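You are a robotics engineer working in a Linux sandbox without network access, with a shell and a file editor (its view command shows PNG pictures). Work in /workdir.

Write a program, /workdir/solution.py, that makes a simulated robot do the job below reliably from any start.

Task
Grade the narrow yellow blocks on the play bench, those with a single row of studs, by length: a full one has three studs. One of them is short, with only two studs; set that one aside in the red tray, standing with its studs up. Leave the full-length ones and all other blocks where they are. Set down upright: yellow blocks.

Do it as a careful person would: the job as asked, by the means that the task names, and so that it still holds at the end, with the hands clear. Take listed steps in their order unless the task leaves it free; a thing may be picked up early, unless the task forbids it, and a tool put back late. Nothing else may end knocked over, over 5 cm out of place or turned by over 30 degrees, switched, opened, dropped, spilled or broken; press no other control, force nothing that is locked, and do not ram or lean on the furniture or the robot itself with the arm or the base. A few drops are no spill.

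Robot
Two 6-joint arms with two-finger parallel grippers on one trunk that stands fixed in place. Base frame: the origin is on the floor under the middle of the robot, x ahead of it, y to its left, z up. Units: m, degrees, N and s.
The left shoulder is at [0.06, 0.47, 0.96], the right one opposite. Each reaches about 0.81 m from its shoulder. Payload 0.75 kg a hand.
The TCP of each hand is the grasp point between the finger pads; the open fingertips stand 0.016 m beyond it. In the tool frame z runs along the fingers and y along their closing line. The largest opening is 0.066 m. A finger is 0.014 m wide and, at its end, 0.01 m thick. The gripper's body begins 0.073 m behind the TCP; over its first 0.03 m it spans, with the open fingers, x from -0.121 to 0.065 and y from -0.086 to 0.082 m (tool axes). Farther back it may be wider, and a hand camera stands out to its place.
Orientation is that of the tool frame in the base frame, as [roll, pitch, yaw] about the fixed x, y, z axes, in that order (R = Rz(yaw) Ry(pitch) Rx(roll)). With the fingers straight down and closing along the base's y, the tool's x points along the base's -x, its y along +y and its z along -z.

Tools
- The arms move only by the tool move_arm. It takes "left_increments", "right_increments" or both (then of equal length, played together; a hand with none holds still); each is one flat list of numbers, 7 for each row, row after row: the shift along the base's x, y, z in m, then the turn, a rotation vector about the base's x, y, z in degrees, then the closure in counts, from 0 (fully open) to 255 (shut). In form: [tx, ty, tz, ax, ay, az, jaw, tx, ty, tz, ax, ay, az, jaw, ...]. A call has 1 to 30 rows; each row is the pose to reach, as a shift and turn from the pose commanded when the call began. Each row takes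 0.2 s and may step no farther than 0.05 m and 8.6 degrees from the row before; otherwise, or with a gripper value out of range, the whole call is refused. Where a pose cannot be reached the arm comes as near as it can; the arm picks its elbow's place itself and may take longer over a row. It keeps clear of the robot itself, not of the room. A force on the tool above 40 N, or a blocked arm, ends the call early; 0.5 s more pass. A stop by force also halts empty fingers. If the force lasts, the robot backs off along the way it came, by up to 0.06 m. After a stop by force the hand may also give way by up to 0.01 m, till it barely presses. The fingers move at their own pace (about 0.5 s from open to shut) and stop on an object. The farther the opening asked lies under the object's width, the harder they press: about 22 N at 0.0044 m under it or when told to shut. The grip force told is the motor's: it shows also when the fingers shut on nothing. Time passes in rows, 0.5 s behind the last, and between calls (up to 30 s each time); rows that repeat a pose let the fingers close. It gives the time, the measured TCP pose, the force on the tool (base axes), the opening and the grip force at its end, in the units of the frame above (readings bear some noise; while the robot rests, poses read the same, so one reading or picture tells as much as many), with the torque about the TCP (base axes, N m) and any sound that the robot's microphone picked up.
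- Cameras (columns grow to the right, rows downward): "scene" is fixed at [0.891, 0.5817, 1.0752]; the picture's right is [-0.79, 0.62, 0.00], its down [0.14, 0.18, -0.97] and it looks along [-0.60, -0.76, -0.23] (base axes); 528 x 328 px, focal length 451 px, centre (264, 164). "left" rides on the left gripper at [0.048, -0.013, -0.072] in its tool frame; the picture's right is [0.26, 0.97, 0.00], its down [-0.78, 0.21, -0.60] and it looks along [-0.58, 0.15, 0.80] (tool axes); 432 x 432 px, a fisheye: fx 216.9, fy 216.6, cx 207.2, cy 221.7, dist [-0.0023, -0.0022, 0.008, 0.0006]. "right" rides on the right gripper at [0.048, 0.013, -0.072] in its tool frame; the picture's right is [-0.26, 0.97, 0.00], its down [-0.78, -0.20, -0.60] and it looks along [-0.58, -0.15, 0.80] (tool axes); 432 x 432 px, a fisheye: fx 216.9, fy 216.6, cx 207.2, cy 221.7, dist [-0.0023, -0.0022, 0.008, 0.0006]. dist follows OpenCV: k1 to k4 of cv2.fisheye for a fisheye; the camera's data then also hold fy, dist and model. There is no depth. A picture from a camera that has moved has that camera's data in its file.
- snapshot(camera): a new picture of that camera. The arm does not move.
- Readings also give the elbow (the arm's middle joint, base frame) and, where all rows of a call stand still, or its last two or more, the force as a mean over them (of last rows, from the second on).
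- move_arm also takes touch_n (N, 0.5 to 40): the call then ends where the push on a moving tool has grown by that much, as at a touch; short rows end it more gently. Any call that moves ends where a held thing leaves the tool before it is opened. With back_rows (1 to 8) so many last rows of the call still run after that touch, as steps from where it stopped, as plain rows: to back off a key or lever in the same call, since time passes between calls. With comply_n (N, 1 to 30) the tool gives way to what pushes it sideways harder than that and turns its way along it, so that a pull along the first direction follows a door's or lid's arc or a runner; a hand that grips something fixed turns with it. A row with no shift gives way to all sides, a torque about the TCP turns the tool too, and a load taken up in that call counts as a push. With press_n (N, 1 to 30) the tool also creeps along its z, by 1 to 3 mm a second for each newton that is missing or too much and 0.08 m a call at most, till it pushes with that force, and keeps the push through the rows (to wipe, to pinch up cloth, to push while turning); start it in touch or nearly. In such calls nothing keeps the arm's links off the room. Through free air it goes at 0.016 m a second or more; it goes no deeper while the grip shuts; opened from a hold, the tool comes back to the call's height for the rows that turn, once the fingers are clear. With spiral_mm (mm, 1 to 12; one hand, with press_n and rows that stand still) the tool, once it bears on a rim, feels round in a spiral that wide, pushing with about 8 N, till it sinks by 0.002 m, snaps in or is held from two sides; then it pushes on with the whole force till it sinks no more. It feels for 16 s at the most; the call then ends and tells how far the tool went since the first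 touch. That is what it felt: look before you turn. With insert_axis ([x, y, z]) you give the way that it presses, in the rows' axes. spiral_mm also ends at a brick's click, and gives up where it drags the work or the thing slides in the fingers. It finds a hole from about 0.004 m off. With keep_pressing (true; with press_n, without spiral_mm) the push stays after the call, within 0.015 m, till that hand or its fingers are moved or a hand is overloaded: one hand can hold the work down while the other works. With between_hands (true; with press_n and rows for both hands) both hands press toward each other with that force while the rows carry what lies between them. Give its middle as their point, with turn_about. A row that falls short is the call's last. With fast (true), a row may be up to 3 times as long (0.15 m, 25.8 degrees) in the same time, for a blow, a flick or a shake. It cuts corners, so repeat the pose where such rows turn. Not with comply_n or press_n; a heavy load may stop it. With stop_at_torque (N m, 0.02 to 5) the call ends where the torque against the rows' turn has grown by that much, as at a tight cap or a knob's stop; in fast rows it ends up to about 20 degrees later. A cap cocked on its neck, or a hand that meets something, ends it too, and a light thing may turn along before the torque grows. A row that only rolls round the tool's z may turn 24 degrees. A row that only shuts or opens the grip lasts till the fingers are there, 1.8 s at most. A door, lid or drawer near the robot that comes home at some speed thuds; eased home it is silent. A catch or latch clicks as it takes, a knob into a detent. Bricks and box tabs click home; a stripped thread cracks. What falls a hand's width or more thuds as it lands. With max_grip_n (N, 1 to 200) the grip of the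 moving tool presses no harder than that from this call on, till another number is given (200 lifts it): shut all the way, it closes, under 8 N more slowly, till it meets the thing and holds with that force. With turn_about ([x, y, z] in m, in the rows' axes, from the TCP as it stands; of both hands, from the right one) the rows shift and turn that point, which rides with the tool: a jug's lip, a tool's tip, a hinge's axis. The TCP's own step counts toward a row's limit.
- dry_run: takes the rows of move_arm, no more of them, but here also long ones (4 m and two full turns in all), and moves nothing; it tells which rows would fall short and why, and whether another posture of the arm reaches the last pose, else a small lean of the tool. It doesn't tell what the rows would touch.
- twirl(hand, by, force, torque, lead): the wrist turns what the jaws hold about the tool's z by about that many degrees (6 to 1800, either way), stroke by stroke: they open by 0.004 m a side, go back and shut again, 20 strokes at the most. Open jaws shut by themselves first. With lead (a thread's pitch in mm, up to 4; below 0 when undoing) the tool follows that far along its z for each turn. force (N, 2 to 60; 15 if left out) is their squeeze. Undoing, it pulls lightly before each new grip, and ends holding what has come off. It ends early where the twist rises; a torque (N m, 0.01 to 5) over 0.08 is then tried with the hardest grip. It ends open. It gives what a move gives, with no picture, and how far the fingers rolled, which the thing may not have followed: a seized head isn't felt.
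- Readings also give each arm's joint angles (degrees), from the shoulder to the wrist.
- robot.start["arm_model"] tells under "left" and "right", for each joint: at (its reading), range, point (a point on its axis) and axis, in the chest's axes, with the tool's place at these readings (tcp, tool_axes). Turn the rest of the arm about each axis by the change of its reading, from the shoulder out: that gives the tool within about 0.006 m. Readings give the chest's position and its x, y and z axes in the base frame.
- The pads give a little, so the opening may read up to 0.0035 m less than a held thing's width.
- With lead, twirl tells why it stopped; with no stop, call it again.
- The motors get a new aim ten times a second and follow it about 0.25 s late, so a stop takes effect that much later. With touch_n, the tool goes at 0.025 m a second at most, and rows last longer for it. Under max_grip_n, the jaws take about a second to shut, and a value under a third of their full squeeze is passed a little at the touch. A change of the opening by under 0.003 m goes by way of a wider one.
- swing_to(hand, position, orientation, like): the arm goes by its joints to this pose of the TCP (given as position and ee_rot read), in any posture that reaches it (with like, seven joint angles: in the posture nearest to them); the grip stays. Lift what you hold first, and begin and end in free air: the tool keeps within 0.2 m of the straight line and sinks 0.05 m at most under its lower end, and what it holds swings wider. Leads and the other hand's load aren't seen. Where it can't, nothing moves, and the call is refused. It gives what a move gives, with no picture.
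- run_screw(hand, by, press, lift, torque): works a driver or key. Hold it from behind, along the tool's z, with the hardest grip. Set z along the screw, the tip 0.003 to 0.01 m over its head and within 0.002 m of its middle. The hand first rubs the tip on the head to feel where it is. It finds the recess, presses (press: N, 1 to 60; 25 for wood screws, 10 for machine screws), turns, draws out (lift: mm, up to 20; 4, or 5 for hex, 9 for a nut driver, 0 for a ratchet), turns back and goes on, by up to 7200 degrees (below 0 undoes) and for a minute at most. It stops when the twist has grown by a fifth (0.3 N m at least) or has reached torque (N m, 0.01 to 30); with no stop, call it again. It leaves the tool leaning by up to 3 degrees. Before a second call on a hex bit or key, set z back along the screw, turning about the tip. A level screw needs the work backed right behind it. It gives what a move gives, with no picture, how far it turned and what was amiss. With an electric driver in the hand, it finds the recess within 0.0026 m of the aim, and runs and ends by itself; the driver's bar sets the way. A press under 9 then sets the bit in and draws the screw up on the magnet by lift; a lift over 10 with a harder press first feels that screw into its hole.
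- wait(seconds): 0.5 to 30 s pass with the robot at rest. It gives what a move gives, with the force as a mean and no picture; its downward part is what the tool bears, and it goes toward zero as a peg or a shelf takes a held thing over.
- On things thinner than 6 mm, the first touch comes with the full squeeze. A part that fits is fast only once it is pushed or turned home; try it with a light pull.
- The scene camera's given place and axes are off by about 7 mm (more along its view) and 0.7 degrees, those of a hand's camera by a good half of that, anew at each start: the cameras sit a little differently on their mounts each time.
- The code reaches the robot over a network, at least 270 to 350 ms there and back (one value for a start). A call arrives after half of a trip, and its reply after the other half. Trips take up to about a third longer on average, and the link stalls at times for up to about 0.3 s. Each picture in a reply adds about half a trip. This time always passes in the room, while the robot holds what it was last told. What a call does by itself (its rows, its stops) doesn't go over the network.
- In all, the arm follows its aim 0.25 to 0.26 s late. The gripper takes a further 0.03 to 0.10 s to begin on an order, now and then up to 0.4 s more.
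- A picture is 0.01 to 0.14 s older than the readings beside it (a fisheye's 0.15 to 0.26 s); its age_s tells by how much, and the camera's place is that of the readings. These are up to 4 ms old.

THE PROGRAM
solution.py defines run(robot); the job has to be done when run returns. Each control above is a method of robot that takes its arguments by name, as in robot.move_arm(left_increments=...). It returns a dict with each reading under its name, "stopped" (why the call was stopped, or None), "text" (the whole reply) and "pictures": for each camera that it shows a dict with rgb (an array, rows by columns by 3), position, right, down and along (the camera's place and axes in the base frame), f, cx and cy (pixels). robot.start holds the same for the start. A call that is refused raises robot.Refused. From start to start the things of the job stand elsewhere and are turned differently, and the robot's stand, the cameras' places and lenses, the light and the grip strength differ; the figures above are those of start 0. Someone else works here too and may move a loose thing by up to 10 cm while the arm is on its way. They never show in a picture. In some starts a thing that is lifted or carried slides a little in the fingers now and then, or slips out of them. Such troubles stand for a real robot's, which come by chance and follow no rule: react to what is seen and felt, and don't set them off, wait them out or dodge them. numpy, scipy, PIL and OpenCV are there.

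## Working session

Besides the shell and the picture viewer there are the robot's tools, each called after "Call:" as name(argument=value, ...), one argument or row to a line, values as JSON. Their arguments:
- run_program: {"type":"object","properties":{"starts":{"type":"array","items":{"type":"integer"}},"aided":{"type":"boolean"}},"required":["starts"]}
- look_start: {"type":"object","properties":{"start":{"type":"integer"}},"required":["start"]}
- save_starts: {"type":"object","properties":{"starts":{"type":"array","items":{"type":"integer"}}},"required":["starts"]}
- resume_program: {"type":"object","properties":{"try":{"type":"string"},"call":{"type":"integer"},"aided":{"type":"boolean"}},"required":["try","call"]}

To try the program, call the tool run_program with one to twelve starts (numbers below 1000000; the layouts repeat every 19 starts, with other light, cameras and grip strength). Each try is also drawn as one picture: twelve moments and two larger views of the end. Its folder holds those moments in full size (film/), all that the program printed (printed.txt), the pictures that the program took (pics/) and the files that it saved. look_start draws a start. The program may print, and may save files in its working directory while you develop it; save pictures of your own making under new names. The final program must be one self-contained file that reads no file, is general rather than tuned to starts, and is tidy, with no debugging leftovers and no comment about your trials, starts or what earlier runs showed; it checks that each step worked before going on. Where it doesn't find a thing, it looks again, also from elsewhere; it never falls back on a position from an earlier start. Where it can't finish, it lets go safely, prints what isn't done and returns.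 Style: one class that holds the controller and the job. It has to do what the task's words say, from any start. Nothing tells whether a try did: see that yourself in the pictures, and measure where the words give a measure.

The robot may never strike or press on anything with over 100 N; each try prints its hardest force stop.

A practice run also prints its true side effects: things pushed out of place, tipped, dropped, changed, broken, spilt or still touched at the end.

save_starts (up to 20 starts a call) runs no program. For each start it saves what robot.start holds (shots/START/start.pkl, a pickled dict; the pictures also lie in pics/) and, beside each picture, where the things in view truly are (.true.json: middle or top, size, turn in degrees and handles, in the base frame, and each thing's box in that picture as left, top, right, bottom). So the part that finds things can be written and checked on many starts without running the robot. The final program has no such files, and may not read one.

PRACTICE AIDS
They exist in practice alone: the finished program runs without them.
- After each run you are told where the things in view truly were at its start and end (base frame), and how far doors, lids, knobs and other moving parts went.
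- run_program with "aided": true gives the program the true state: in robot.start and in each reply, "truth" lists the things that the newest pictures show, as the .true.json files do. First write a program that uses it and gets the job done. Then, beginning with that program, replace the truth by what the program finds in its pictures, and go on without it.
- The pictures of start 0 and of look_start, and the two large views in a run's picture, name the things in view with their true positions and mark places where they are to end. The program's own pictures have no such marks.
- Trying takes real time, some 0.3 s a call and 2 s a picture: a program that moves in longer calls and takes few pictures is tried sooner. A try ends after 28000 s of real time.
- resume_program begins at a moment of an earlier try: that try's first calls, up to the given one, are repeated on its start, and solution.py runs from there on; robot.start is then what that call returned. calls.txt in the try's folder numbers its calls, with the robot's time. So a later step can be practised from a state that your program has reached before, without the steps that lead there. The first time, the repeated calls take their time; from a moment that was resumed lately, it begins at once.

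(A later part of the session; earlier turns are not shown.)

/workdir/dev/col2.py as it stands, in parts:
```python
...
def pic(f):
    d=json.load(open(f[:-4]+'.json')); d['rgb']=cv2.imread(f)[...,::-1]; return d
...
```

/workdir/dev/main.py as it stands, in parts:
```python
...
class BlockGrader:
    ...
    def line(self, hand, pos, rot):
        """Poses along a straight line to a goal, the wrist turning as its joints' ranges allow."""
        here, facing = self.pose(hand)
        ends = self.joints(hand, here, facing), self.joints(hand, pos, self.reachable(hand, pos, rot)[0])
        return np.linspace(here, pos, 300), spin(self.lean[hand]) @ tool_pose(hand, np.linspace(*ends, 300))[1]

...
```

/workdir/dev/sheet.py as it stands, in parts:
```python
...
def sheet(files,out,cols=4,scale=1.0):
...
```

```bash
cd /workdir; ls runs; cat dev/rv.py dev/col2.py dev/col3.py dev/dataset.py dev/t3.py dev/sheet.py; ls shots/0 shots/0/pics; cat shots/0/pics/*scene.true.json | head -c 2500; du -sh runs
```

```text
002_start8
003_start0
003_start11
003_start18
003_start7
004_start9
005_start0
005_start11
005_start3
005_start9
006_start0
006_start1
006_start2
006_start3
006_start4
006_start5
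# replay a study() from a log and draw overlays:  rv.py run:n run:n ...
import sys,pickle,glob,time; sys.path.insert(0,'/workdir/dev')
import main; from main import *
from sheet import sheet
def load(run): return pickle.load(open(glob.glob(f'/workdir/runs/{run}/log.pkl')[0],'rb'))
def job(e):
    j=BlockGrader(SimpleNamespace(start=None)); vars(j).update(e[3]); return j
def draw(e,verbose=True):
    j=job(e); fits=[]
    o=main.fit_outline
    def f(view,*a,**k):
        r=o(view,*a,**k); fits.append((view,r)); return r
    main.fit_outline=f
    res=j.study(e[1],e[2]); main.fit_outline=o
    im=e[2]['rgb'][...,::-1].copy(); v=make_view(e[2],j.pose(e[1])[0],j.lean[e[1]])
    m=np.zeros_like(im); m[v.hidden]=(90,90,90); m[v.mask['yellow']]=(0,220,220); m[v.mask['red']]=(0,0,220); m[v.mask['cool']]=(220,100,0)
    best={}
    for view,r in fits:
        k=r.blob.sum()
        if k not in best or r.cost<best[k][1].cost: best[k]=(view,r)
    for view,r in best.values():
        c,_=cv2.findContours(silhouette(view,r.kind,*r.shown).astype(np.uint8),cv2.RETR_EXTERNAL,cv2.CHAIN_APPROX_NONE)
        col=(255,255,255) if r.kind in('short','tray') else (255,0,255)
        cv2.drawContours(im,c,-1,col,1); cv2.drawContours(m,c,-1,col,1)
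        if verbose: print(' ',e[0],r.kind,getattr(r,'rest','held'),'cost %.0f ov %.2f seen %.2f size %.0f'%(r.cost,r.overlap,r.seen,r.size),getattr(r,'place',np.zeros(3)).round(3),r.x[3:].round(1))
    cv2.putText(im,'#%d %s'%(e[0],e[1]),(5,20),0,.6,(255,255,255),2)
    return im,m
if __name__=='__main__':
    ims=[]
    for a in sys.argv[1:]:
        run,ns=a.split(':'); L=load(run)
        for n in ns.split(','):
            e=[e for e in L if (e[0]==int(n) if n[0] not in 'lr' else e[0]==0 and e[1][0]==n)][0]
            ims+=draw(e)
    sheet(ims,'dev/sheet.png',4,0.85)
import sys,glob,json; sys.path.insert(0,'dev')
from rv import *
def pic(f):
    d=json.load(open(f[:-4]+'.json')); d['rgb']=cv2.imread(f)[...,::-1]; return d
if __name__=='__main__':
  items=[]
  L=load('006_start0'); items+=[([e for e in L if e[0]==54][0][2],(230,140))]
  L=load('006_start2'); items+=[([e for e in L if e[0]==5][0][2],(110,130))]
  c=[e for e in L if e[0] in (33,36,38,40,42,44,46,48,50,52)]
  L=load('006_start1'); items+=[([e for e in L if e[0]==6][0][2],(110,135))]
  items+=[(pic('runs/006_start3/pics/056_left.png'),(210,160))]
  items+=[(pic('runs/005_start3/pics/006_right.png' if 0 else sorted(glob.glob('runs/005_start3/pics/*right.png'))[1]),(210,135))]
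  L=load('005_start0'); items+=[([e for e in L if e[0]==68][0][2],(230,210))]
  cols=[]
  for p,(x,y) in items:
    im=cv2.GaussianBlur(p['rgb'].astype(np.float32),(0,0),.6); r,g,b=np.moveaxis(im,2,0)
    u=(r-g)/(r+8); v=(g-b)/(g+8); lev=v-np.abs(u)
    w=(u>.1)&(u<.4)&(v>.15)&(lev<.4)&(r>60); print('wood u %.2f v %.2f'%(np.median(u[w]),np.median(v[w])),np.median(im[w],0))
    cr=lambda a:cv2.resize(a[y-100:y+100,x-100:x+100],(240,240))
    cm=lambda a,lo,hi:cv2.applyColorMap(np.clip((a-lo)/(hi-lo)*255,0,255).astype(np.uint8),cv2.COLORMAP_TURBO)
    cols.append(np.vstack([cr(p['rgb'][...,::-1]),cr(cm(u,0,.6)),cr(cm(v,.2,1)),cr(cm(lev,0,.8))]))
  bar=cv2.applyColorMap(np.tile(np.linspace(0,255,1440).astype(np.uint8),(16,1)),cv2.COLORMAP_TURBO)
  cv2.imwrite('dev/sheet.png',np.vstack([np.hstack(cols),bar]))
import sys,glob,json; sys.path.insert(0,'dev')
from col2 import *
c=np.array([.615,-.346,.79]); it=[]
for f in glob.glob('runs/006_start2/pics/*t.png'):
    p=pic(f); d=c-p['position']; l=unit(d)@np.column_stack([p[k] for k in ('right','down','along')])
    px=unit(l[:2])*np.arccos(l[2])*p['f']+[p['cx'],p['cy']]
    if length(d)<.3 and px[1]<230 and 60<px[0]<370: it.append((abs(d[0]),d,f,px.astype(int),p))
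it.sort(key=lambda x:x[0]); cols=[]
for _,d,f,(x,y),p in it[:6]:
    print(f,d.round(3))
    im=cv2.GaussianBlur(p['rgb'].astype(np.float32),(0,0),.6); r,g,b=np.moveaxis(im,2,0)
    u=(r-g)/(r+8); v=(g-b)/(g+8); lev=v-np.abs(u)
    cr=lambda a:cv2.resize(cv2.copyMakeBorder(a,80,80,80,80,0)[y:y+160,x:x+160],(240,240))
    cm=lambda a,lo,hi:cv2.applyColorMap(np.clip((a-lo)/(hi-lo)*255,0,255).astype(np.uint8),cv2.COLORMAP_TURBO)
    cols.append(np.vstack([cr(p['rgb'][...,::-1]),cr(cm(lev,0,.8)),cr(cm(g,0,255))]))
cv2.imwrite('dev/sheet.png',np.hstack(cols))
import pickle,glob,numpy as np
def dataset():
    for s in sorted(glob.glob('/workdir/shots/*'),key=lambda s:int(s.split('/')[-1])):
        import json
        st=pickle.load(open(s+'/start.pkl','rb')); T=json.load(open(s+'/pics/000_scene.true.json'))['things']
        for h,pic in st['pictures'].items():
            yield 's'+s.split('/')[-1],h,pic,(None if h=='scene' else np.array(st[h+'_position'])),T
    for f in sorted(glob.glob('/workdir/runs/00[23]_*/log.pkl')):
        log=pickle.load(open(f,'rb')); T=log[0][1]['truth']
        for i,e in enumerate(log):
            tag,r=e[:2]
            if tag=='shut':break
            if 'right_position' in r: last=r
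            if tag=='start':continue
            for h,pic in r['pictures'].items():
                yield 'r'+f.split('start')[1].split('/')[0]+'_%d'%i,h,pic,(None if h=='scene' else np.array(last[h+'_position'])),T
# planner on true layouts
import sys,time,pickle,json; sys.path.insert(0,'/workdir/dev')
from main import *
np.set_printoptions(suppress=True,linewidth=180,precision=3)
def fit(kind,rest,xy,yaw):
    f=SimpleNamespace(kind=kind,rest=rest,place=np.array([*xy,.76]),yaw=yaw); f.pos,f.rot=resting_pose(kind,rest,f.place,yaw); return f
def setup(s):
    st=pickle.load(open(f'shots/{s}/start.pkl','rb')); T=json.load(open(f'shots/{s}/pics/000_scene.true.json'))['things']
    j=BlockGrader(SimpleNamespace(start=st))
    j.block=fit('short','upright',T[0]['centre'][:2],T[0]['yaw']); j.tray=fit('tray','upright',T[1]['top'][:2],T[1]['yaw'])
    v=SimpleNamespace(position=np.array([9,9,9.]))
    j.note_footing(v,j.block,0); j.note_footing(v,j.tray,0)
    return j
def rollout(j):
    out=[]
    for k in range(6):
        t=j.choose_grasp(None)
        if t is None: return out+['NONE'],999
        if k==0:c=t.cost
        j.hand=t.hand; j.grasp=t.grasp
        s=j.choose_stand(None)
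        rot0=j.block.rot@j.grasp.rot
        d=lambda t:'tilt%+3.0f roll%2.0f gap%2.0f'%(np.degrees(np.arcsin(-t.rot[2,0])),abs(np.degrees(np.arcsin(t.rot[2,1]))),1000*j.hand_clearance(t.pos,t.rot,j.grasp.width))
        out.append('%s%s %s -> %s %s %s'%(t.hand[0],(t.grasp.pos*1000).round().astype(int),d(t),'TRAY' if s.needs else s.rest[:7],s.pos[:2].round(2),d(s)))
        if s.needs: return out,c
        rot=s.rot@j.grasp.rot.T; pos=s.pos-rot@j.grasp.pos
        st=j.stands(); cand=np.flatnonzero(st.rest==s.rest); i=cand[np.argmin(angle_between(st.rot[cand],rot)/200+length(st.pos[cand]-pos))]
        j.block=SimpleNamespace(kind='short',rest=s.rest,pos=st.pos[i],rot=st.rot[i],place=np.r_[s.pos[:2],.76]); j.grasp=None
    return out+['LOOP'],999
if __name__=='__main__':
  for s in range(19):
    j=setup(s); t0=time.time(); o,c=rollout(j)
    print(s,'%.1f'%c,'%.1fs'%(time.time()-t0),' | '.join(o))
import sys,cv2,numpy as np,glob,os
def sheet(files,out,cols=4,scale=1.0):
    ims=[]
    for f in files:
        im=cv2.imread(f) if isinstance(f,str) else f
        if im.shape[1]!=432 and isinstance(f,str):
            im=cv2.resize(im,(432,int(im.shape[0]*432/im.shape[1]))); im=cv2.copyMakeBorder(im,0,432-im.shape[0],0,0,0)
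        if isinstance(f,str): cv2.putText(im,os.path.basename(f)[:-4],(5,20),0,.6,(255,255,255),2)
        ims.append(cv2.resize(im,None,fx=scale,fy=scale,interpolation=cv2.INTER_AREA if scale<1 else cv2.INTER_CUBIC))
    while len(ims)%cols: ims.append(np.zeros_like(ims[0]))
    cv2.imwrite(out,np.vstack([np.hstack(ims[i:i+cols]) for i in range(0,len(ims),cols)]))
if __name__=='__main__':
    sheet(sys.argv[3:],'dev/sheet.png',int(sys.argv[1]),float(sys.argv[2]))
shots/0:
pics
start.pkl

shots/0/pics:
000_left.json
000_left.png
000_left.true.json
000_right.json
000_right.png
000_right.true.json
000_scene.json
000_scene.png
000_scene.true.json
{"time_s": 0.0, "things": [{"name": "two-stud block", "centre": [0.53, -0.188, 0.789], "size": [0.066, 0.033, 0.058], "yaw": -113.0, "tilt": 0, "foot_top_z": [0.76, 0.818], "box": [155, 187, 175, 226]}, {"name": "tray red", "top": [0.562, 0.138, 0.764], "size": [0.17, 0.135], "yaw": 165.0}, {"name": "sorting tray", "centre": [0.562, 0.138, 0.785], "size": [0.19, 0.155, 0.05], "yaw": 165.0, "tilt": 0, "foot_top_z": [0.76, 0.81], "box": [169, 228, 344, 328]}, {"name": "three-stud block", "centre": [0.605, -0.34, 0.789], "size": [0.099, 0.033, 0.058], "yaw": -90.0, "tilt": 0, "foot_top_z": [0.76, 0.818], "box": [83, 177, 116, 216]}]}813M	runs
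```

```bash
cd /workdir; grep -v '^study\|add_hint\|   #' runs/006_start1/trace.txt | cut -c1-190 | head -120
```

```text
spot_tray upright [356 155 764] yaw 126 cost 67 ov 0.96 seen 1.00 size 103 lean[0.6 -0.9] ERR[14 17] -1 tilt 0 
spot_tray upright [335 126 762] yaw 132 cost 18 ov 0.99 seen 0.69 size 98 lean[2.0 1.5] ERR[-7 -12] 5 tilt 0 
spot_block none (4.8s)
spot_tray upright [341 138 767] yaw 125 cost 23 ov 0.99 seen 0.97 size 160 lean[-1.5 0.6] ERR[-1 -0] -2 tilt 0 
spot_block none (1.6s)
spot_tray none 
spot_block upright [340 -122 753] yaw 112 cost 15 ov 0.98 seen 1.00 size 54 lean[0.1 4.6] ERR[6 -3] 6 tilt 0 
search == True 
choose_grasp hand=left needs=block cost=1.8[0 0 27] [340 -122 780] tilt 24 roll 0 yaw -68 gap 15 (1.9s)
spot_tray none 
spot_block none (3.7s)
spot_tray none 
spot_block upright [289 -172 754] yaw 113 cost 75 ov 0.85 seen 1.00 size 54 lean[0.8 2.1] ERR[16 -6] 5 tilt 0 
search == True 
choose_grasp hand=right needs=block cost=1.7[0 0 27] [289 -172 781] tilt 23 roll 0 yaw 113 gap 18 (2.7s)
spot_tray upright [306 146 761] yaw 135 cost 20 ov 0.97 seen 0.75 size 61 lean[3.2 3.1] ERR[-36 8] 8 tilt 0 
spot_block upright [269 -159 752] yaw 115 cost 14 ov 0.97 seen 1.00 size 61 lean[-0.2 -0.4] ERR[-4 7] 7 tilt 0 
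choose_grasp hand=right needs=block cost=3.2[0 0 27] [269 -159 779] tilt 23 roll -0 yaw 115 gap 16 (3.6s)
spot_tray upright [304 158 757] yaw 136 cost 16 ov 0.98 seen 0.70 size 61 lean[-1.5 0.9] ERR[-38 20] 9 tilt 0 
spot_block upright [274 -156 754] yaw 114 cost 22 ov 0.98 seen 1.00 size 94 lean[-2.3 0.9] ERR[1 10] 6 tilt 0 
choose_grasp hand=right needs=block cost=4.0[0 0 27] [274 -156 781] tilt 23 roll 0 yaw 114 gap 16 (3.5s)
pick_up == True (19.4s)
spot_tray none 
spot_held_block [-0 -7 -0] swing -2.1 cost 194 ov 0.92 seen 0.99 
choose_stand hand=right rest=upright needs=None cost=3.3 [320 -30 781] tilt 20 roll 0 yaw 120 gap 33 (2.7s)
spot_tray none 
spot_held_block [-0 -7 0] swing 0.2 cost 93 ov 0.96 seen 0.97 
choose_stand hand=right rest=upright needs=None cost=3.3 [320 -30 781] tilt 21 roll -0 yaw 120 gap 33 (3.6s)
spot_tray none 
spot_held_block [-0 -7 -0] swing -0.0 cost 101 ov 0.96 seen 0.98 
choose_stand hand=right rest=upright needs=None cost=3.3 [320 -31 781] tilt 21 roll -0 yaw 120 gap 33 (3.5s)
lower == True 
spot_tray none 
spot_block upright [334 -34 755] yaw 119 cost 10 ov 0.98 seen 1.00 size 55 lean[-1.9 2.3] ERR[8 5] 5 tilt 0 (1.5s)
search == True (2.1s)
choose_grasp hand=left needs=block cost=0.2[0 0 27] [334 -34 782] tilt 0 roll 0 yaw -61 gap 39 (6.1s)
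spot_tray none 
spot_block upright [326 -36 751] yaw 111 cost 19 ov 0.94 seen 0.99 size 61 lean[3.2 0.3] ERR[-0 3] -3 tilt 0 (2.0s)
choose_grasp hand=left needs=block cost=1.0[0 0 27] [326 -36 778] tilt 0 roll -0 yaw -69 gap 22 (6.1s)
move FAILED to [326 -36 833] 
spot_tray none 
spot_block upright [326 -37 752] yaw 111 cost 34 ov 0.95 seen 1.00 size 75 lean[3.9 1.1] ERR[-0 2] -3 tilt 0 (1.8s)
choose_grasp hand=left needs=block cost=0.1[0 0 27] [326 -37 779] tilt 0 roll -0 yaw -69 gap 27 (5.6s)
spot_tray none 
spot_block upright [325 -37 752] yaw 111 cost 38 ov 0.95 seen 1.00 size 80 lean[5.0 1.3] ERR[-1 2] -3 tilt 0 
choose_grasp hand=left needs=block cost=0.0[0 0 27] [325 -37 779] tilt 0 roll 0 yaw -69 gap 27 (5.3s)
pick_up == True (31.3s)
spot_tray none 
spot_held_block [-6 -3 -7] swing -12.1 cost 238 ov 0.76 seen 0.73 
choose_stand hand=left rest=upright needs=tray cost=0.1 [304 158 788] tilt 0 roll -0 yaw -45 gap 25 (3.1s)
spot_tray none 
spot_held_block [-2 -4 -5] swing -4.9 cost 265 ov 0.83 seen 0.83 
spot_tray none 
spot_held_block [-3 -3 -3] swing -3.0 cost 400 ov 0.77 seen 0.95 
spot_tray none 
spot_held_block [-3 -4 -6] swing -6.3 cost 361 ov 0.82 seen 0.79 
spot_tray none 
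spot_held_block [-4 -4 -7] swing -10.5 cost 248 ov 0.88 seen 0.81 
spot_tray none 
spot_held_block [2 -3 5] swing 7.8 cost 225 ov 0.87 seen 0.89 
spot_tray none 
spot_held_block [-1 -4 -6] swing -4.3 cost 287 ov 0.81 seen 0.77 
spot_tray none 
spot_held_block [-3 -3 -3] swing -7.6 cost 301 ov 0.78 seen 0.84 
spot_tray none (1.7s)
spot_held_block [-2 -4 -3] swing -7.0 cost 381 ov 0.78 seen 0.88 
spot_tray none 
spot_held_block [2 -4 -4] swing 0.9 cost 239 ov 0.91 seen 0.74 
spot_tray none 
spot_held_block [-6 -3 -2] swing 23.1 cost 231 ov 0.85 seen 0.94 
spot_tray none 
spot_held_block [-7 -3 -11] swing 35.5 cost 207 ov 0.90 seen 0.46 
spot_tray none 
spot_held_block [26 -2 -3] swing -13.4 cost 349 ov 0.85 seen 0.66 
spot_tray none 
spot_held_block [-6 -3 4] swing -40.9 cost 530 ov 0.50 seen 0.91 
spot_tray none 
spot_held_block [-25 -3 10] swing -19.4 cost 154 ov 0.95 seen 0.91 
spot_tray upright [338 135 764] yaw 125 cost 80 ov 0.93 seen 0.62 size 123 lean[0.3 -0.2] ERR[-4 -3] -2 tilt 0 
spot_held_block [0 -3 0] swing -0.8 cost 164 ov 0.92 seen 0.67 
search == True (15.1s)
choose_stand hand=left rest=upright needs=tray cost=0.3 [338 135 792] tilt 0 roll 0 yaw -45 gap 20 (2.4s)
spot_tray none 
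spot_held_block [-1 -4 -2] swing -4.0 cost 316 ov 0.82 seen 0.84 
spot_tray none 
spot_held_block [-2 -4 -4] swing -5.3 cost 338 ov 0.79 seen 0.79 
spot_tray none 
spot_held_block [-1 -4 1] swing -0.9 cost 190 ov 0.81 seen 0.99 
spot_tray upright [345 134 763] yaw 125 cost 19 ov 1.00 seen 0.50 size 107 lean[-0.0 0.6] ERR[3 -4] -2 tilt 0 
spot_held_block [-4 -3 -5] swing -13.2 cost 270 ov 0.76 seen 0.66 
search == True (2.3s)
choose_stand hand=left rest=upright needs=tray cost=0.2 [332 144 792] tilt 0 roll 0 yaw -60 gap 21 (2.3s)
spot_tray none 
spot_held_block [-1 -4 -1] swing -2.7 cost 156 ov 0.75 seen 0.69 
spot_tray none 
spot_held_block [-2 -4 -3] swing -6.2 cost 355 ov 0.79 seen 0.78 
spot_tray none 
spot_held_block [-1 -3 1] swing -0.0 cost 241 ov 0.81 seen 0.95 
spot_tray upright [345 134 763] yaw 125 cost 22 ov 1.00 seen 0.50 size 109 lean[0.0 0.5] ERR[3 -4] -2 tilt 0 
spot_held_block [-3 -3 -6] swing -14.2 cost 276 ov 0.76 seen 0.70 
search == True (2.1s)
choose_stand hand=left rest=upright needs=tray cost=0.2 [332 144 792] tilt 0 roll 0 yaw -60 gap 21 (2.4s)
spot_tray none 
spot_held_block [-2 -3 -3] swing -7.2 cost 268 ov 0.76 seen 0.67 
spot_tray none 
spot_held_block [-1 -3 0] swing -1.0 cost 181 ov 0.83 seen 0.90 
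spot_tray none 
spot_held_block [-2 -3 2] swing -2.5 cost 257 ov 0.81 seen 0.96 
spot_tray upright [345 133 763] yaw 125 cost 20 ov 1.00 seen 0.50 size 109 lean[-0.1 0.5] ERR[3 -5] -2 tilt 0 
spot_held_block [-5 -3 -4] swing -11.4 cost 249 ov 0.77 seen 0.66 
search == True (3.3s)
choose_stand hand=left rest=upright needs=tray cost=0.2 [332 144 792] tilt 0 roll 0 yaw -60 gap 21 (3.2s)
spot_tray none 
spot_held_block [-1 -3 -2] swing -4.7 cost 179 ov 0.77 seen 0.71 
spot_tray none 
spot_held_block [-1 -4 -5] swing -7.9 cost 357 ov 0.80 seen 0.78 
spot_tray none 
spot_held_block [-3 -3 1] swing -2.5 cost 250 ov 0.80 seen 0.96 
spot_tray upright [345 134 763] yaw 125 cost 21 ov 0.99 seen 0.50 size 109 lean[-0.1 0.3] ERR[3 -4] -2 tilt 0 
spot_held_block [-4 -4 -6] swing -12.8 cost 277 ov 0.76 seen 0.64 
```

```bash
cd /workdir; export OMP_NUM_THREADS=1; python dev/sheet.py 6 0.6 $(for s in 0 1 2 3 4 5 6 7 8 9 10 11; do echo shots/$s/pics/000_right.png shots/$s/pics/000_left.png; done); ls runs/006_start1 runs/006_start1/pics | head -30
```

```text
runs/006_start1:
calls.txt
film
film.png
log.pkl
pics
printed.txt
solution.py
trace.txt

runs/006_start1/pics:
000_left.json
000_left.png
000_right.json
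000_right.png
000_scene.json
000_scene.png
004_right.json
004_right.png
008_left.json
008_left.png
013_right.json
013_right.png
016_right.json
016_right.png
020_right.json
020_right.png
028_right.json
028_right.png
031_right.json
```

View /workdir/dev/sheet.png

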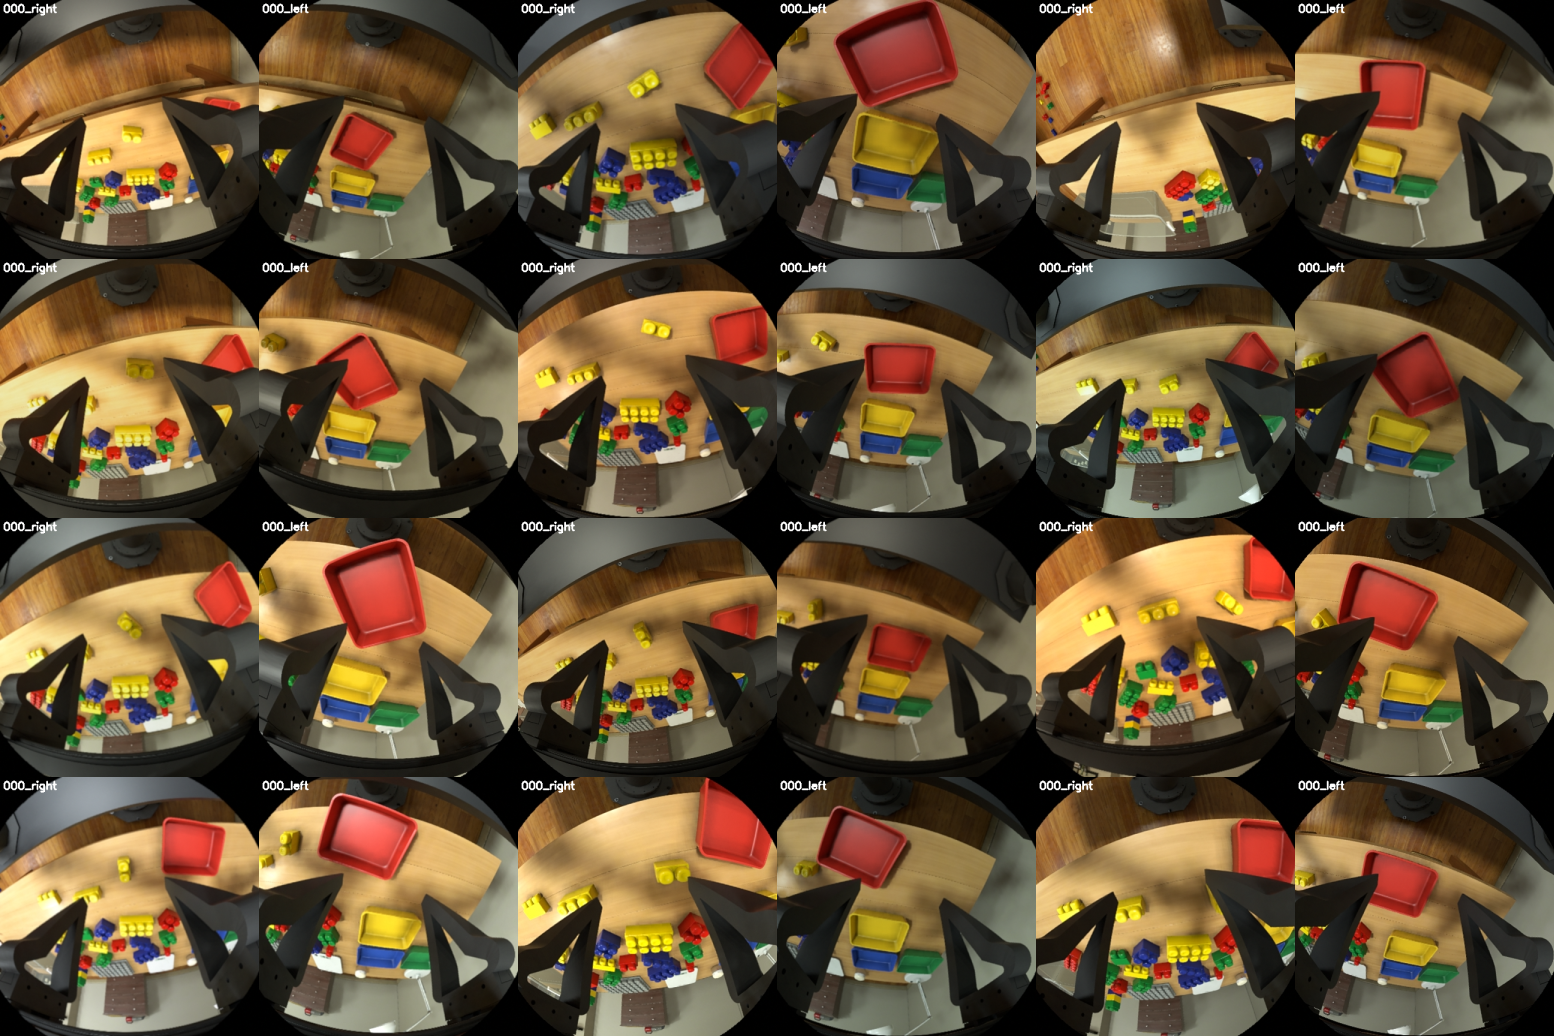

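```bash
cd /workdir; export OMP_NUM_THREADS=1; cat > dev/col4.py <<'E'
import sys,glob,json; sys.path.insert(0,'dev')
from col2 import *
def hist(ps,name):
    H=np.zeros((200,200)); C=np.zeros((200,200,3))
    for p in ps:
        im=cv2.GaussianBlur(p['rgb'].astype(np.float32),(0,0),.6); r,g,b=np.moveaxis(im,2,0)
        u=(r-g)/(r+8); v=(g-b)/(g+8); ok=(r>40)&(r-b>20)
        i=np.clip(((u+.2)/1.1*200).astype(int),0,199)[ok]; k=np.clip((199-(v+.2)/1.2*200).astype(int),0,199)[ok]
        np.add.at(H,(k,i),1); np.add.at(C,(k,i),im[ok])
    C=C/np.maximum(H,1)[...,None]; C=C/np.maximum(C.max(-1,keepdims=True),1)*255
    out=(C*np.clip(np.log1p(H/len(ps))/np.log(60),0,1)[...,None])[...,::-1].astype(np.uint8).copy()
    for x in (0,.2,.4,.6): cv2.line(out,(int((x+.2)/1.1*200),0),(int((x+.2)/1.1*200),199),(60,60,60),1)
    for y in (0,.2,.4,.6,.8): cv2.line(out,(0,int(199-(y+.2)/1.2*200)),(199,int(199-(y+.2)/1.2*200)),(60,60,60),1)
    cv2.putText(out,name,(3,195),0,.45,(255,255,255),1)
    return out
ims=[]
for s in list(range(19))+list(range(100,105)):
    for h in ('right','left'):
        ims.append(hist([pic(f'shots/{s}/pics/000_{h}.png')],f'{s}{h[0]}'))
sheet(ims,'dev/sheet.png',8,1.0)
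E
python dev/col4.py
```

```text
(no output)
```

View /workdir/dev/sheet.png

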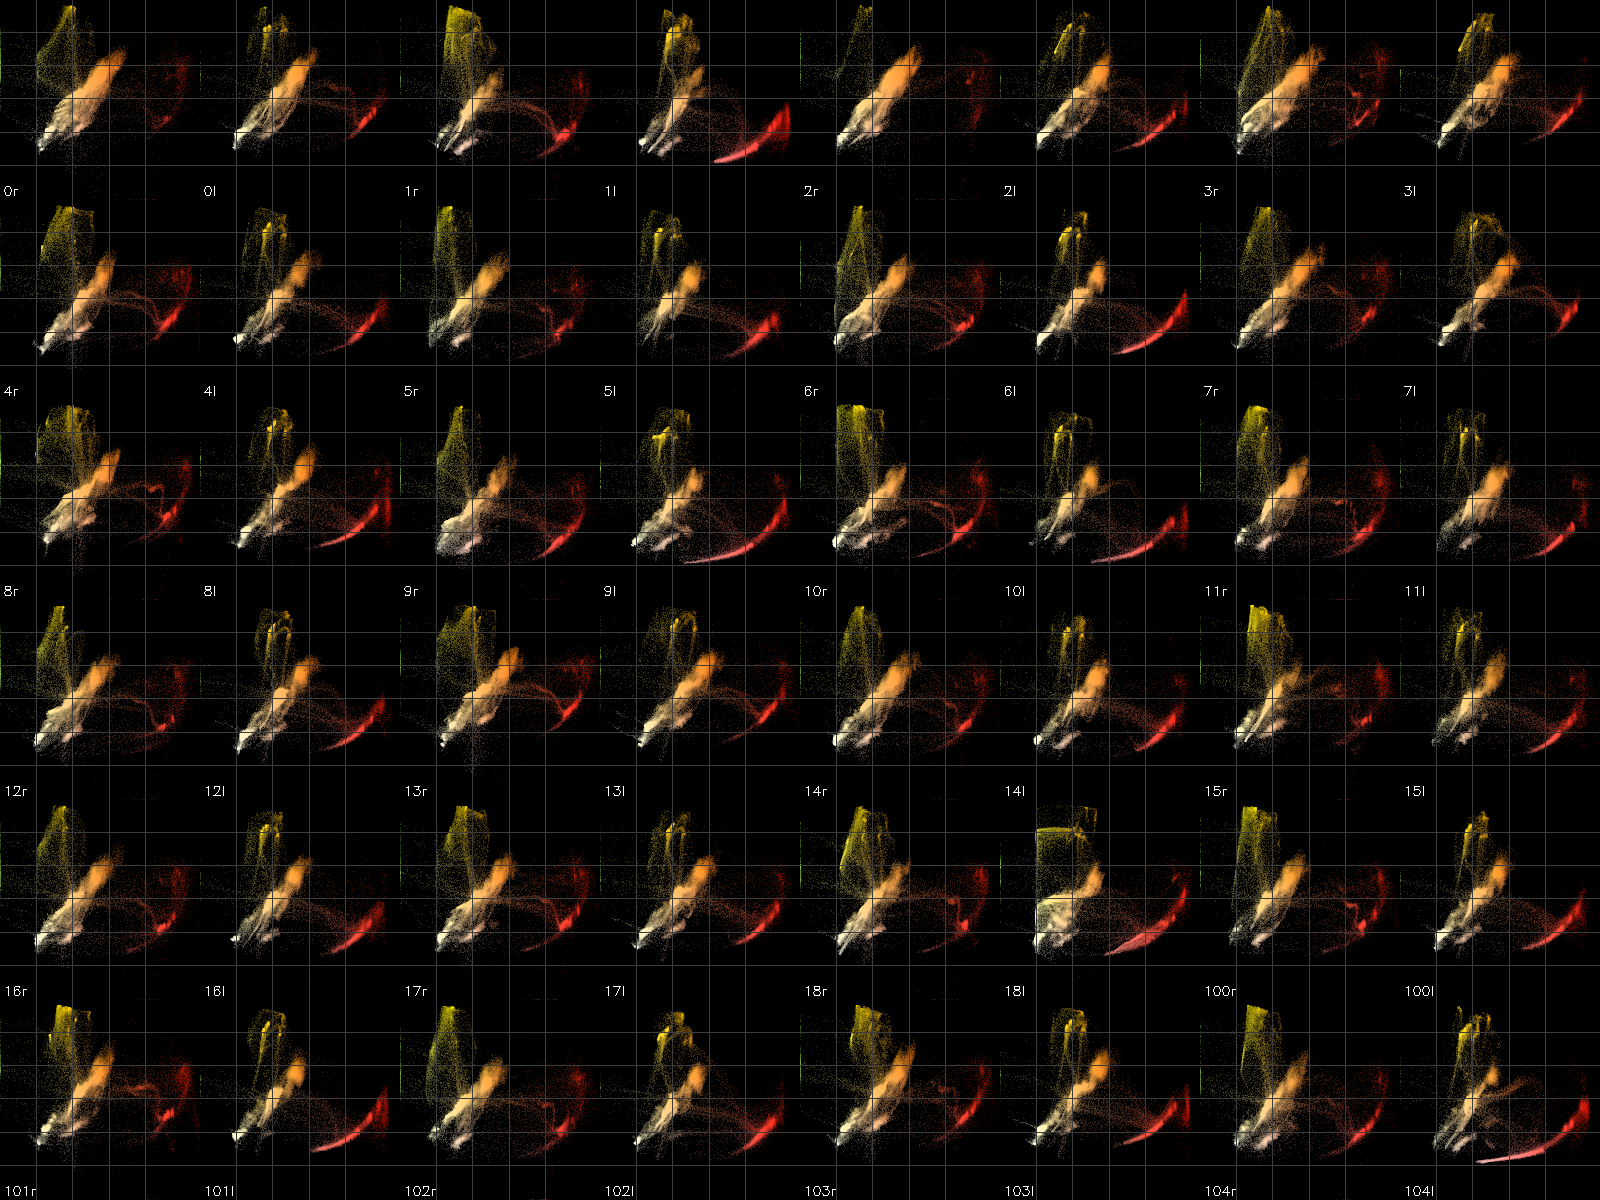

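```bash
cd /workdir; export OMP_NUM_THREADS=1; cat > dev/col5.py <<'E'
import sys,glob,json; sys.path.insert(0,'dev')
from col2 import *
def show(p,name):
    im=cv2.GaussianBlur(p['rgb'].astype(np.float32),(0,0),.6); r,g,b=np.moveaxis(im,2,0)
    u=(r-g)/(r+8); v=(g-b)/(g+8)
    u2=np.maximum(np.abs(u),np.interp(r,[235,252],[0,0.15]))
    lev=v-u2-2*np.maximum(g-r-5,0)/(g+8)
    wood=(r>50)&(u>.08)&(u<.35)&(v>u)&(lev<.4)&(r-b>40)
    w=np.median(lev[wood]); 
    m=np.zeros(im.shape,np.uint8)+(p['rgb'].mean(2)[...,None]/3).astype(np.uint8)
    for t,c in ((.1,(160,0,0)),(.15,(0,140,0)),(.2,(0,0,220)),(.25,(0,140,255)),(.32,(0,255,255))): m[lev>w+t]=c
    o=p['rgb'][...,::-1].copy(); cv2.putText(o,name+' %.2f'%w,(3,20),0,.6,(255,255,255),2)
    return [o[:330],m[:330]]
if __name__=='__main__':
    ims=[]
    for f in sys.argv[1:]: ims+=show(pic(f),f.replace('runs/','').replace('pics/','').replace('shots/','')[:-4])
    sheet(ims,'dev/sheet.png',4,0.9)
E
python dev/col5.py shots/18/pics/000_left.png runs/006_start0/pics/054_*.png runs/006_start3/pics/056_left.png runs/006_start1/pics/008_left.png runs/006_start1/pics/013_right.png runs/006_start2/pics/164_right.png runs/005_start0/pics/068*.png $(ls runs/006_start1/pics/*left.png | sed -n 8p)
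```

```text
Traceback (most recent call last):
  File "/workdir/dev/col5.py", line 16, in <module>
    for f in sys.argv[1:]: ims+=show(pic(f),f.replace('runs/','').replace('pics/','').replace('shots/','')[:-4])
                                     ~~~^^^
  File "/workdir/dev/col2.py", line 4, in pic
    d=json.load(open(f[:-4]+'.json')); d['rgb']=cv2.imread(f)[...,::-1]; return d
                ~~~~^^^^^^^^^^^^^^^^
FileNotFoundError: [Errno 2] No such file or directory: 'runs/006_start0/pics/054_*.json'
```

View /workdir/dev/sheet.png

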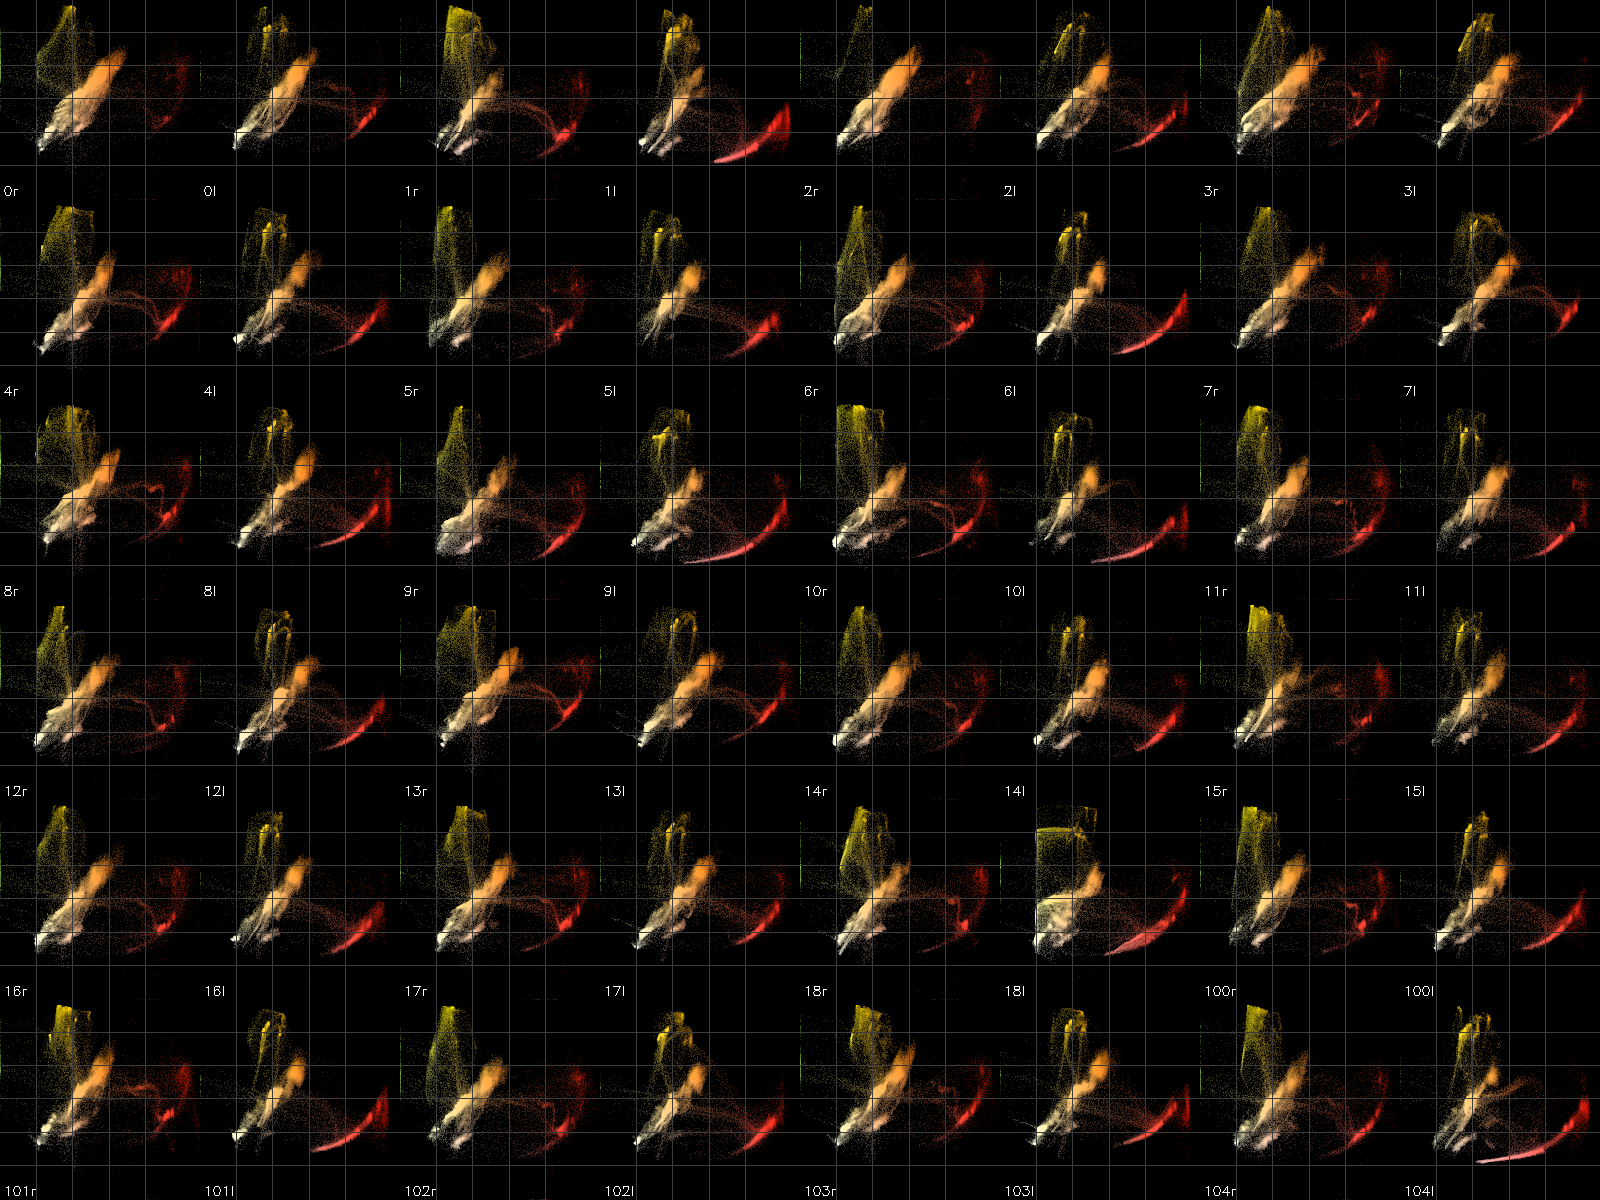

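```bash
cd /workdir; export OMP_NUM_THREADS=1; ls runs/006_start0/pics/*.png | sed -n 1,24p | xargs -n1 basename | tr '\n' ' '; echo;  ls runs/005_start0/pics/*.png | xargs -n1 basename | tr '\n' ' ' | cut -c1-600; python dev/col5.py shots/18/pics/000_left.png $(ls runs/006_start0/pics/05[3-9]*.png|head -1) runs/006_start3/pics/056_left.png runs/006_start1/pics/008_left.png runs/006_start1/pics/013_right.png runs/006_start2/pics/164_right.png $(ls runs/005_start0/pics/0[67][0-9]*.png | sed -n 3p) $(ls runs/006_start1/pics/*left.png | sed -n 8p)
```

```text
000_left.png 000_right.png 000_scene.png 004_right.png 007_right.png 010_right.png 016_right.png 019_right.png 023_right.png 039_right.png 046_left.png 050_left.png 055_left.png 058_left.png 062_left.png 067_left.png 071_left.png 076_left.png 079_left.png 082_left.png 084_left.png 087_left.png 092_left.png 095_left.png 
000_left.png 000_right.png 000_scene.png 007_right.png 010_right.png 013_right.png 016_right.png 020_right.png 027_right.png 032_right.png 037_right.png 041_right.png 062_right.png 068_left.png 074_left.png 081_left.png 085_left.png 088_left.png 091_left.png 094_left.png 096_left.png 100_left.png 102_left.png 105_left.png 109_left.png 
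```

View /workdir/dev/sheet.png

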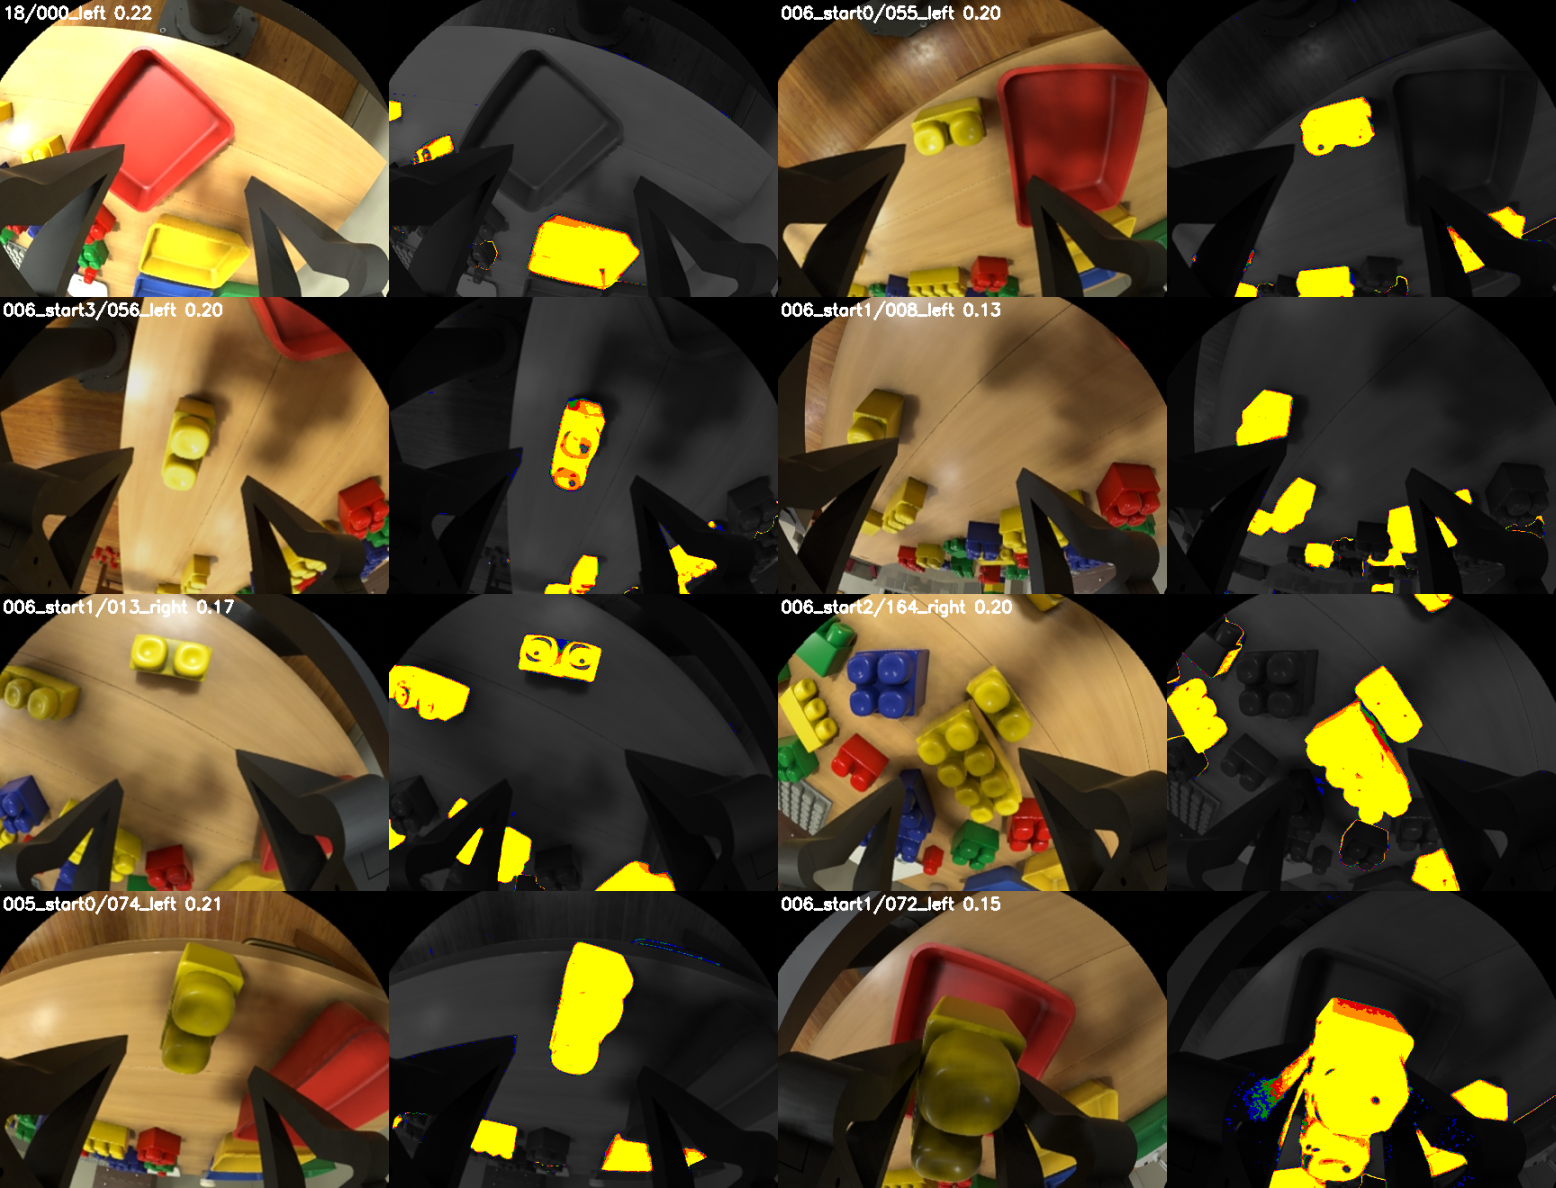

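```bash
cd /workdir; export OMP_NUM_THREADS=1; python dev/col5.py $(for r in 005_start9 005_start11 006_start1 006_start4 006_start5; do ls runs/$r/pics/*t.png | tail -1; done) $(ls runs/006_start0/pics/*t.png | sed -n '14p;30p;60p'); grep -v '^study\|add_hint\|   #' runs/006_start1/trace.txt | cut -c1-150 | grep -v 'spot_held\|spot_tray none' | tail -32
```

```text
search == True (1.9s)
lower == True 
spot_tray upright [340 140 763] yaw 131 cost 76 ov 0.98 seen 0.50 size 80 lean[-0.7 0.2] ERR[-2 2] 4 tilt 0 
spot_block upright [329 -37 755] yaw 117 cost 11 ov 0.99 seen 1.00 size 56 lean[-2.2 2.4] ERR[7 3] 4 tilt 0 
search == True 
choose_grasp hand=left needs=block cost=0.3[0 0 27] [329 -37 782] tilt 0 roll 0 yaw -63 gap 29 (3.3s)
spot_tray upright [345 133 761] yaw 125 cost 19 ov 1.00 seen 0.50 size 129 lean[-0.2 0.3] ERR[3 -5] -2 tilt 0 
spot_block upright [320 -37 751] yaw 110 cost 20 ov 0.94 seen 1.00 size 62 lean[3.6 1.2] ERR[-2 3] -3 tilt 0 
choose_grasp hand=left needs=block cost=1.0[0 0 27] [320 -37 778] tilt 0 roll 0 yaw -70 gap 30 (3.3s)
spot_tray upright [343 133 761] yaw 125 cost 26 ov 0.99 seen 0.31 size 120 lean[-1.5 1.0] ERR[1 -5] -2 tilt 0 
spot_block upright [321 -37 752] yaw 109 cost 35 ov 0.95 seen 1.00 size 80 lean[5.6 1.0] ERR[-1 3] -4 tilt 0 
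choose_grasp hand=left needs=block cost=0.2[0 0 27] [321 -37 779] tilt 0 roll -0 yaw -71 gap 31 (3.3s)
pick_up == True (12.5s)
spot_tray upright [344 133 762] yaw 125 cost 19 ov 0.99 seen 0.44 size 117 lean[-0.4 0.4] ERR[2 -5] -2 tilt 0 
choose_stand hand=left rest=upright needs=tray cost=0.1 [338 135 795] tilt 0 roll -0 yaw -45 gap 25 (2.0s)
spot_tray upright [346 134 763] yaw 125 cost 19 ov 1.00 seen 0.50 size 110 lean[0.1 0.4] ERR[4 -4] -2 tilt 0 
search == True (2.0s)
choose_stand hand=left rest=upright needs=tray cost=0.1 [338 135 795] tilt 0 roll -0 yaw -45 gap 25 (2.1s)
spot_tray upright [346 134 763] yaw 125 cost 19 ov 1.00 seen 0.50 size 110 lean[0.1 0.5] ERR[4 -4] -2 tilt 0 
search == True (1.8s)
choose_stand hand=left rest=upright needs=tray cost=0.1 [338 135 795] tilt 0 roll -0 yaw -45 gap 25 (2.2s)
spot_tray upright [346 134 763] yaw 125 cost 19 ov 1.00 seen 0.50 size 110 lean[0.1 0.4] ERR[4 -4] -2 tilt 0 
search == True (1.9s)
choose_stand hand=left rest=upright needs=tray cost=0.1 [338 135 790] tilt -3 roll 0 yaw -45 gap 22 (2.1s)
spot_tray upright [339 137 766] yaw 125 cost 238 ov 0.94 seen 0.54 size 136 lean[-0.3 0.1] ERR[-3 -1] -2 tilt 0 
choose_stand hand=left rest=upright needs=tray cost=0.3 [339 134 791] tilt -1 roll 0 yaw -45 gap 23 (2.1s)
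spot_tray upright [339 138 763] yaw 124 cost 292 ov 0.93 seen 0.40 size 181 lean[-0.1 0.1] ERR[-3 0] -3 tilt 0 
choose_stand hand=left rest=upright needs=tray cost=0.1 [338 135 792] tilt -1 roll 0 yaw -45 gap 23 (2.0s)
lower == True 
spot_tray upright [340 137 764] yaw 125 cost 15 ov 1.00 seen 0.89 size 197 lean[-0.7 -0.3] ERR[-2 -1] -2 tilt 0 
spot_block upright [338 124 750] yaw 135 cost 25 ov 0.96 seen 1.00 size 53 lean[-1.3 0.7] ERR[0 -7] -3 tilt 0 
search == True 
```

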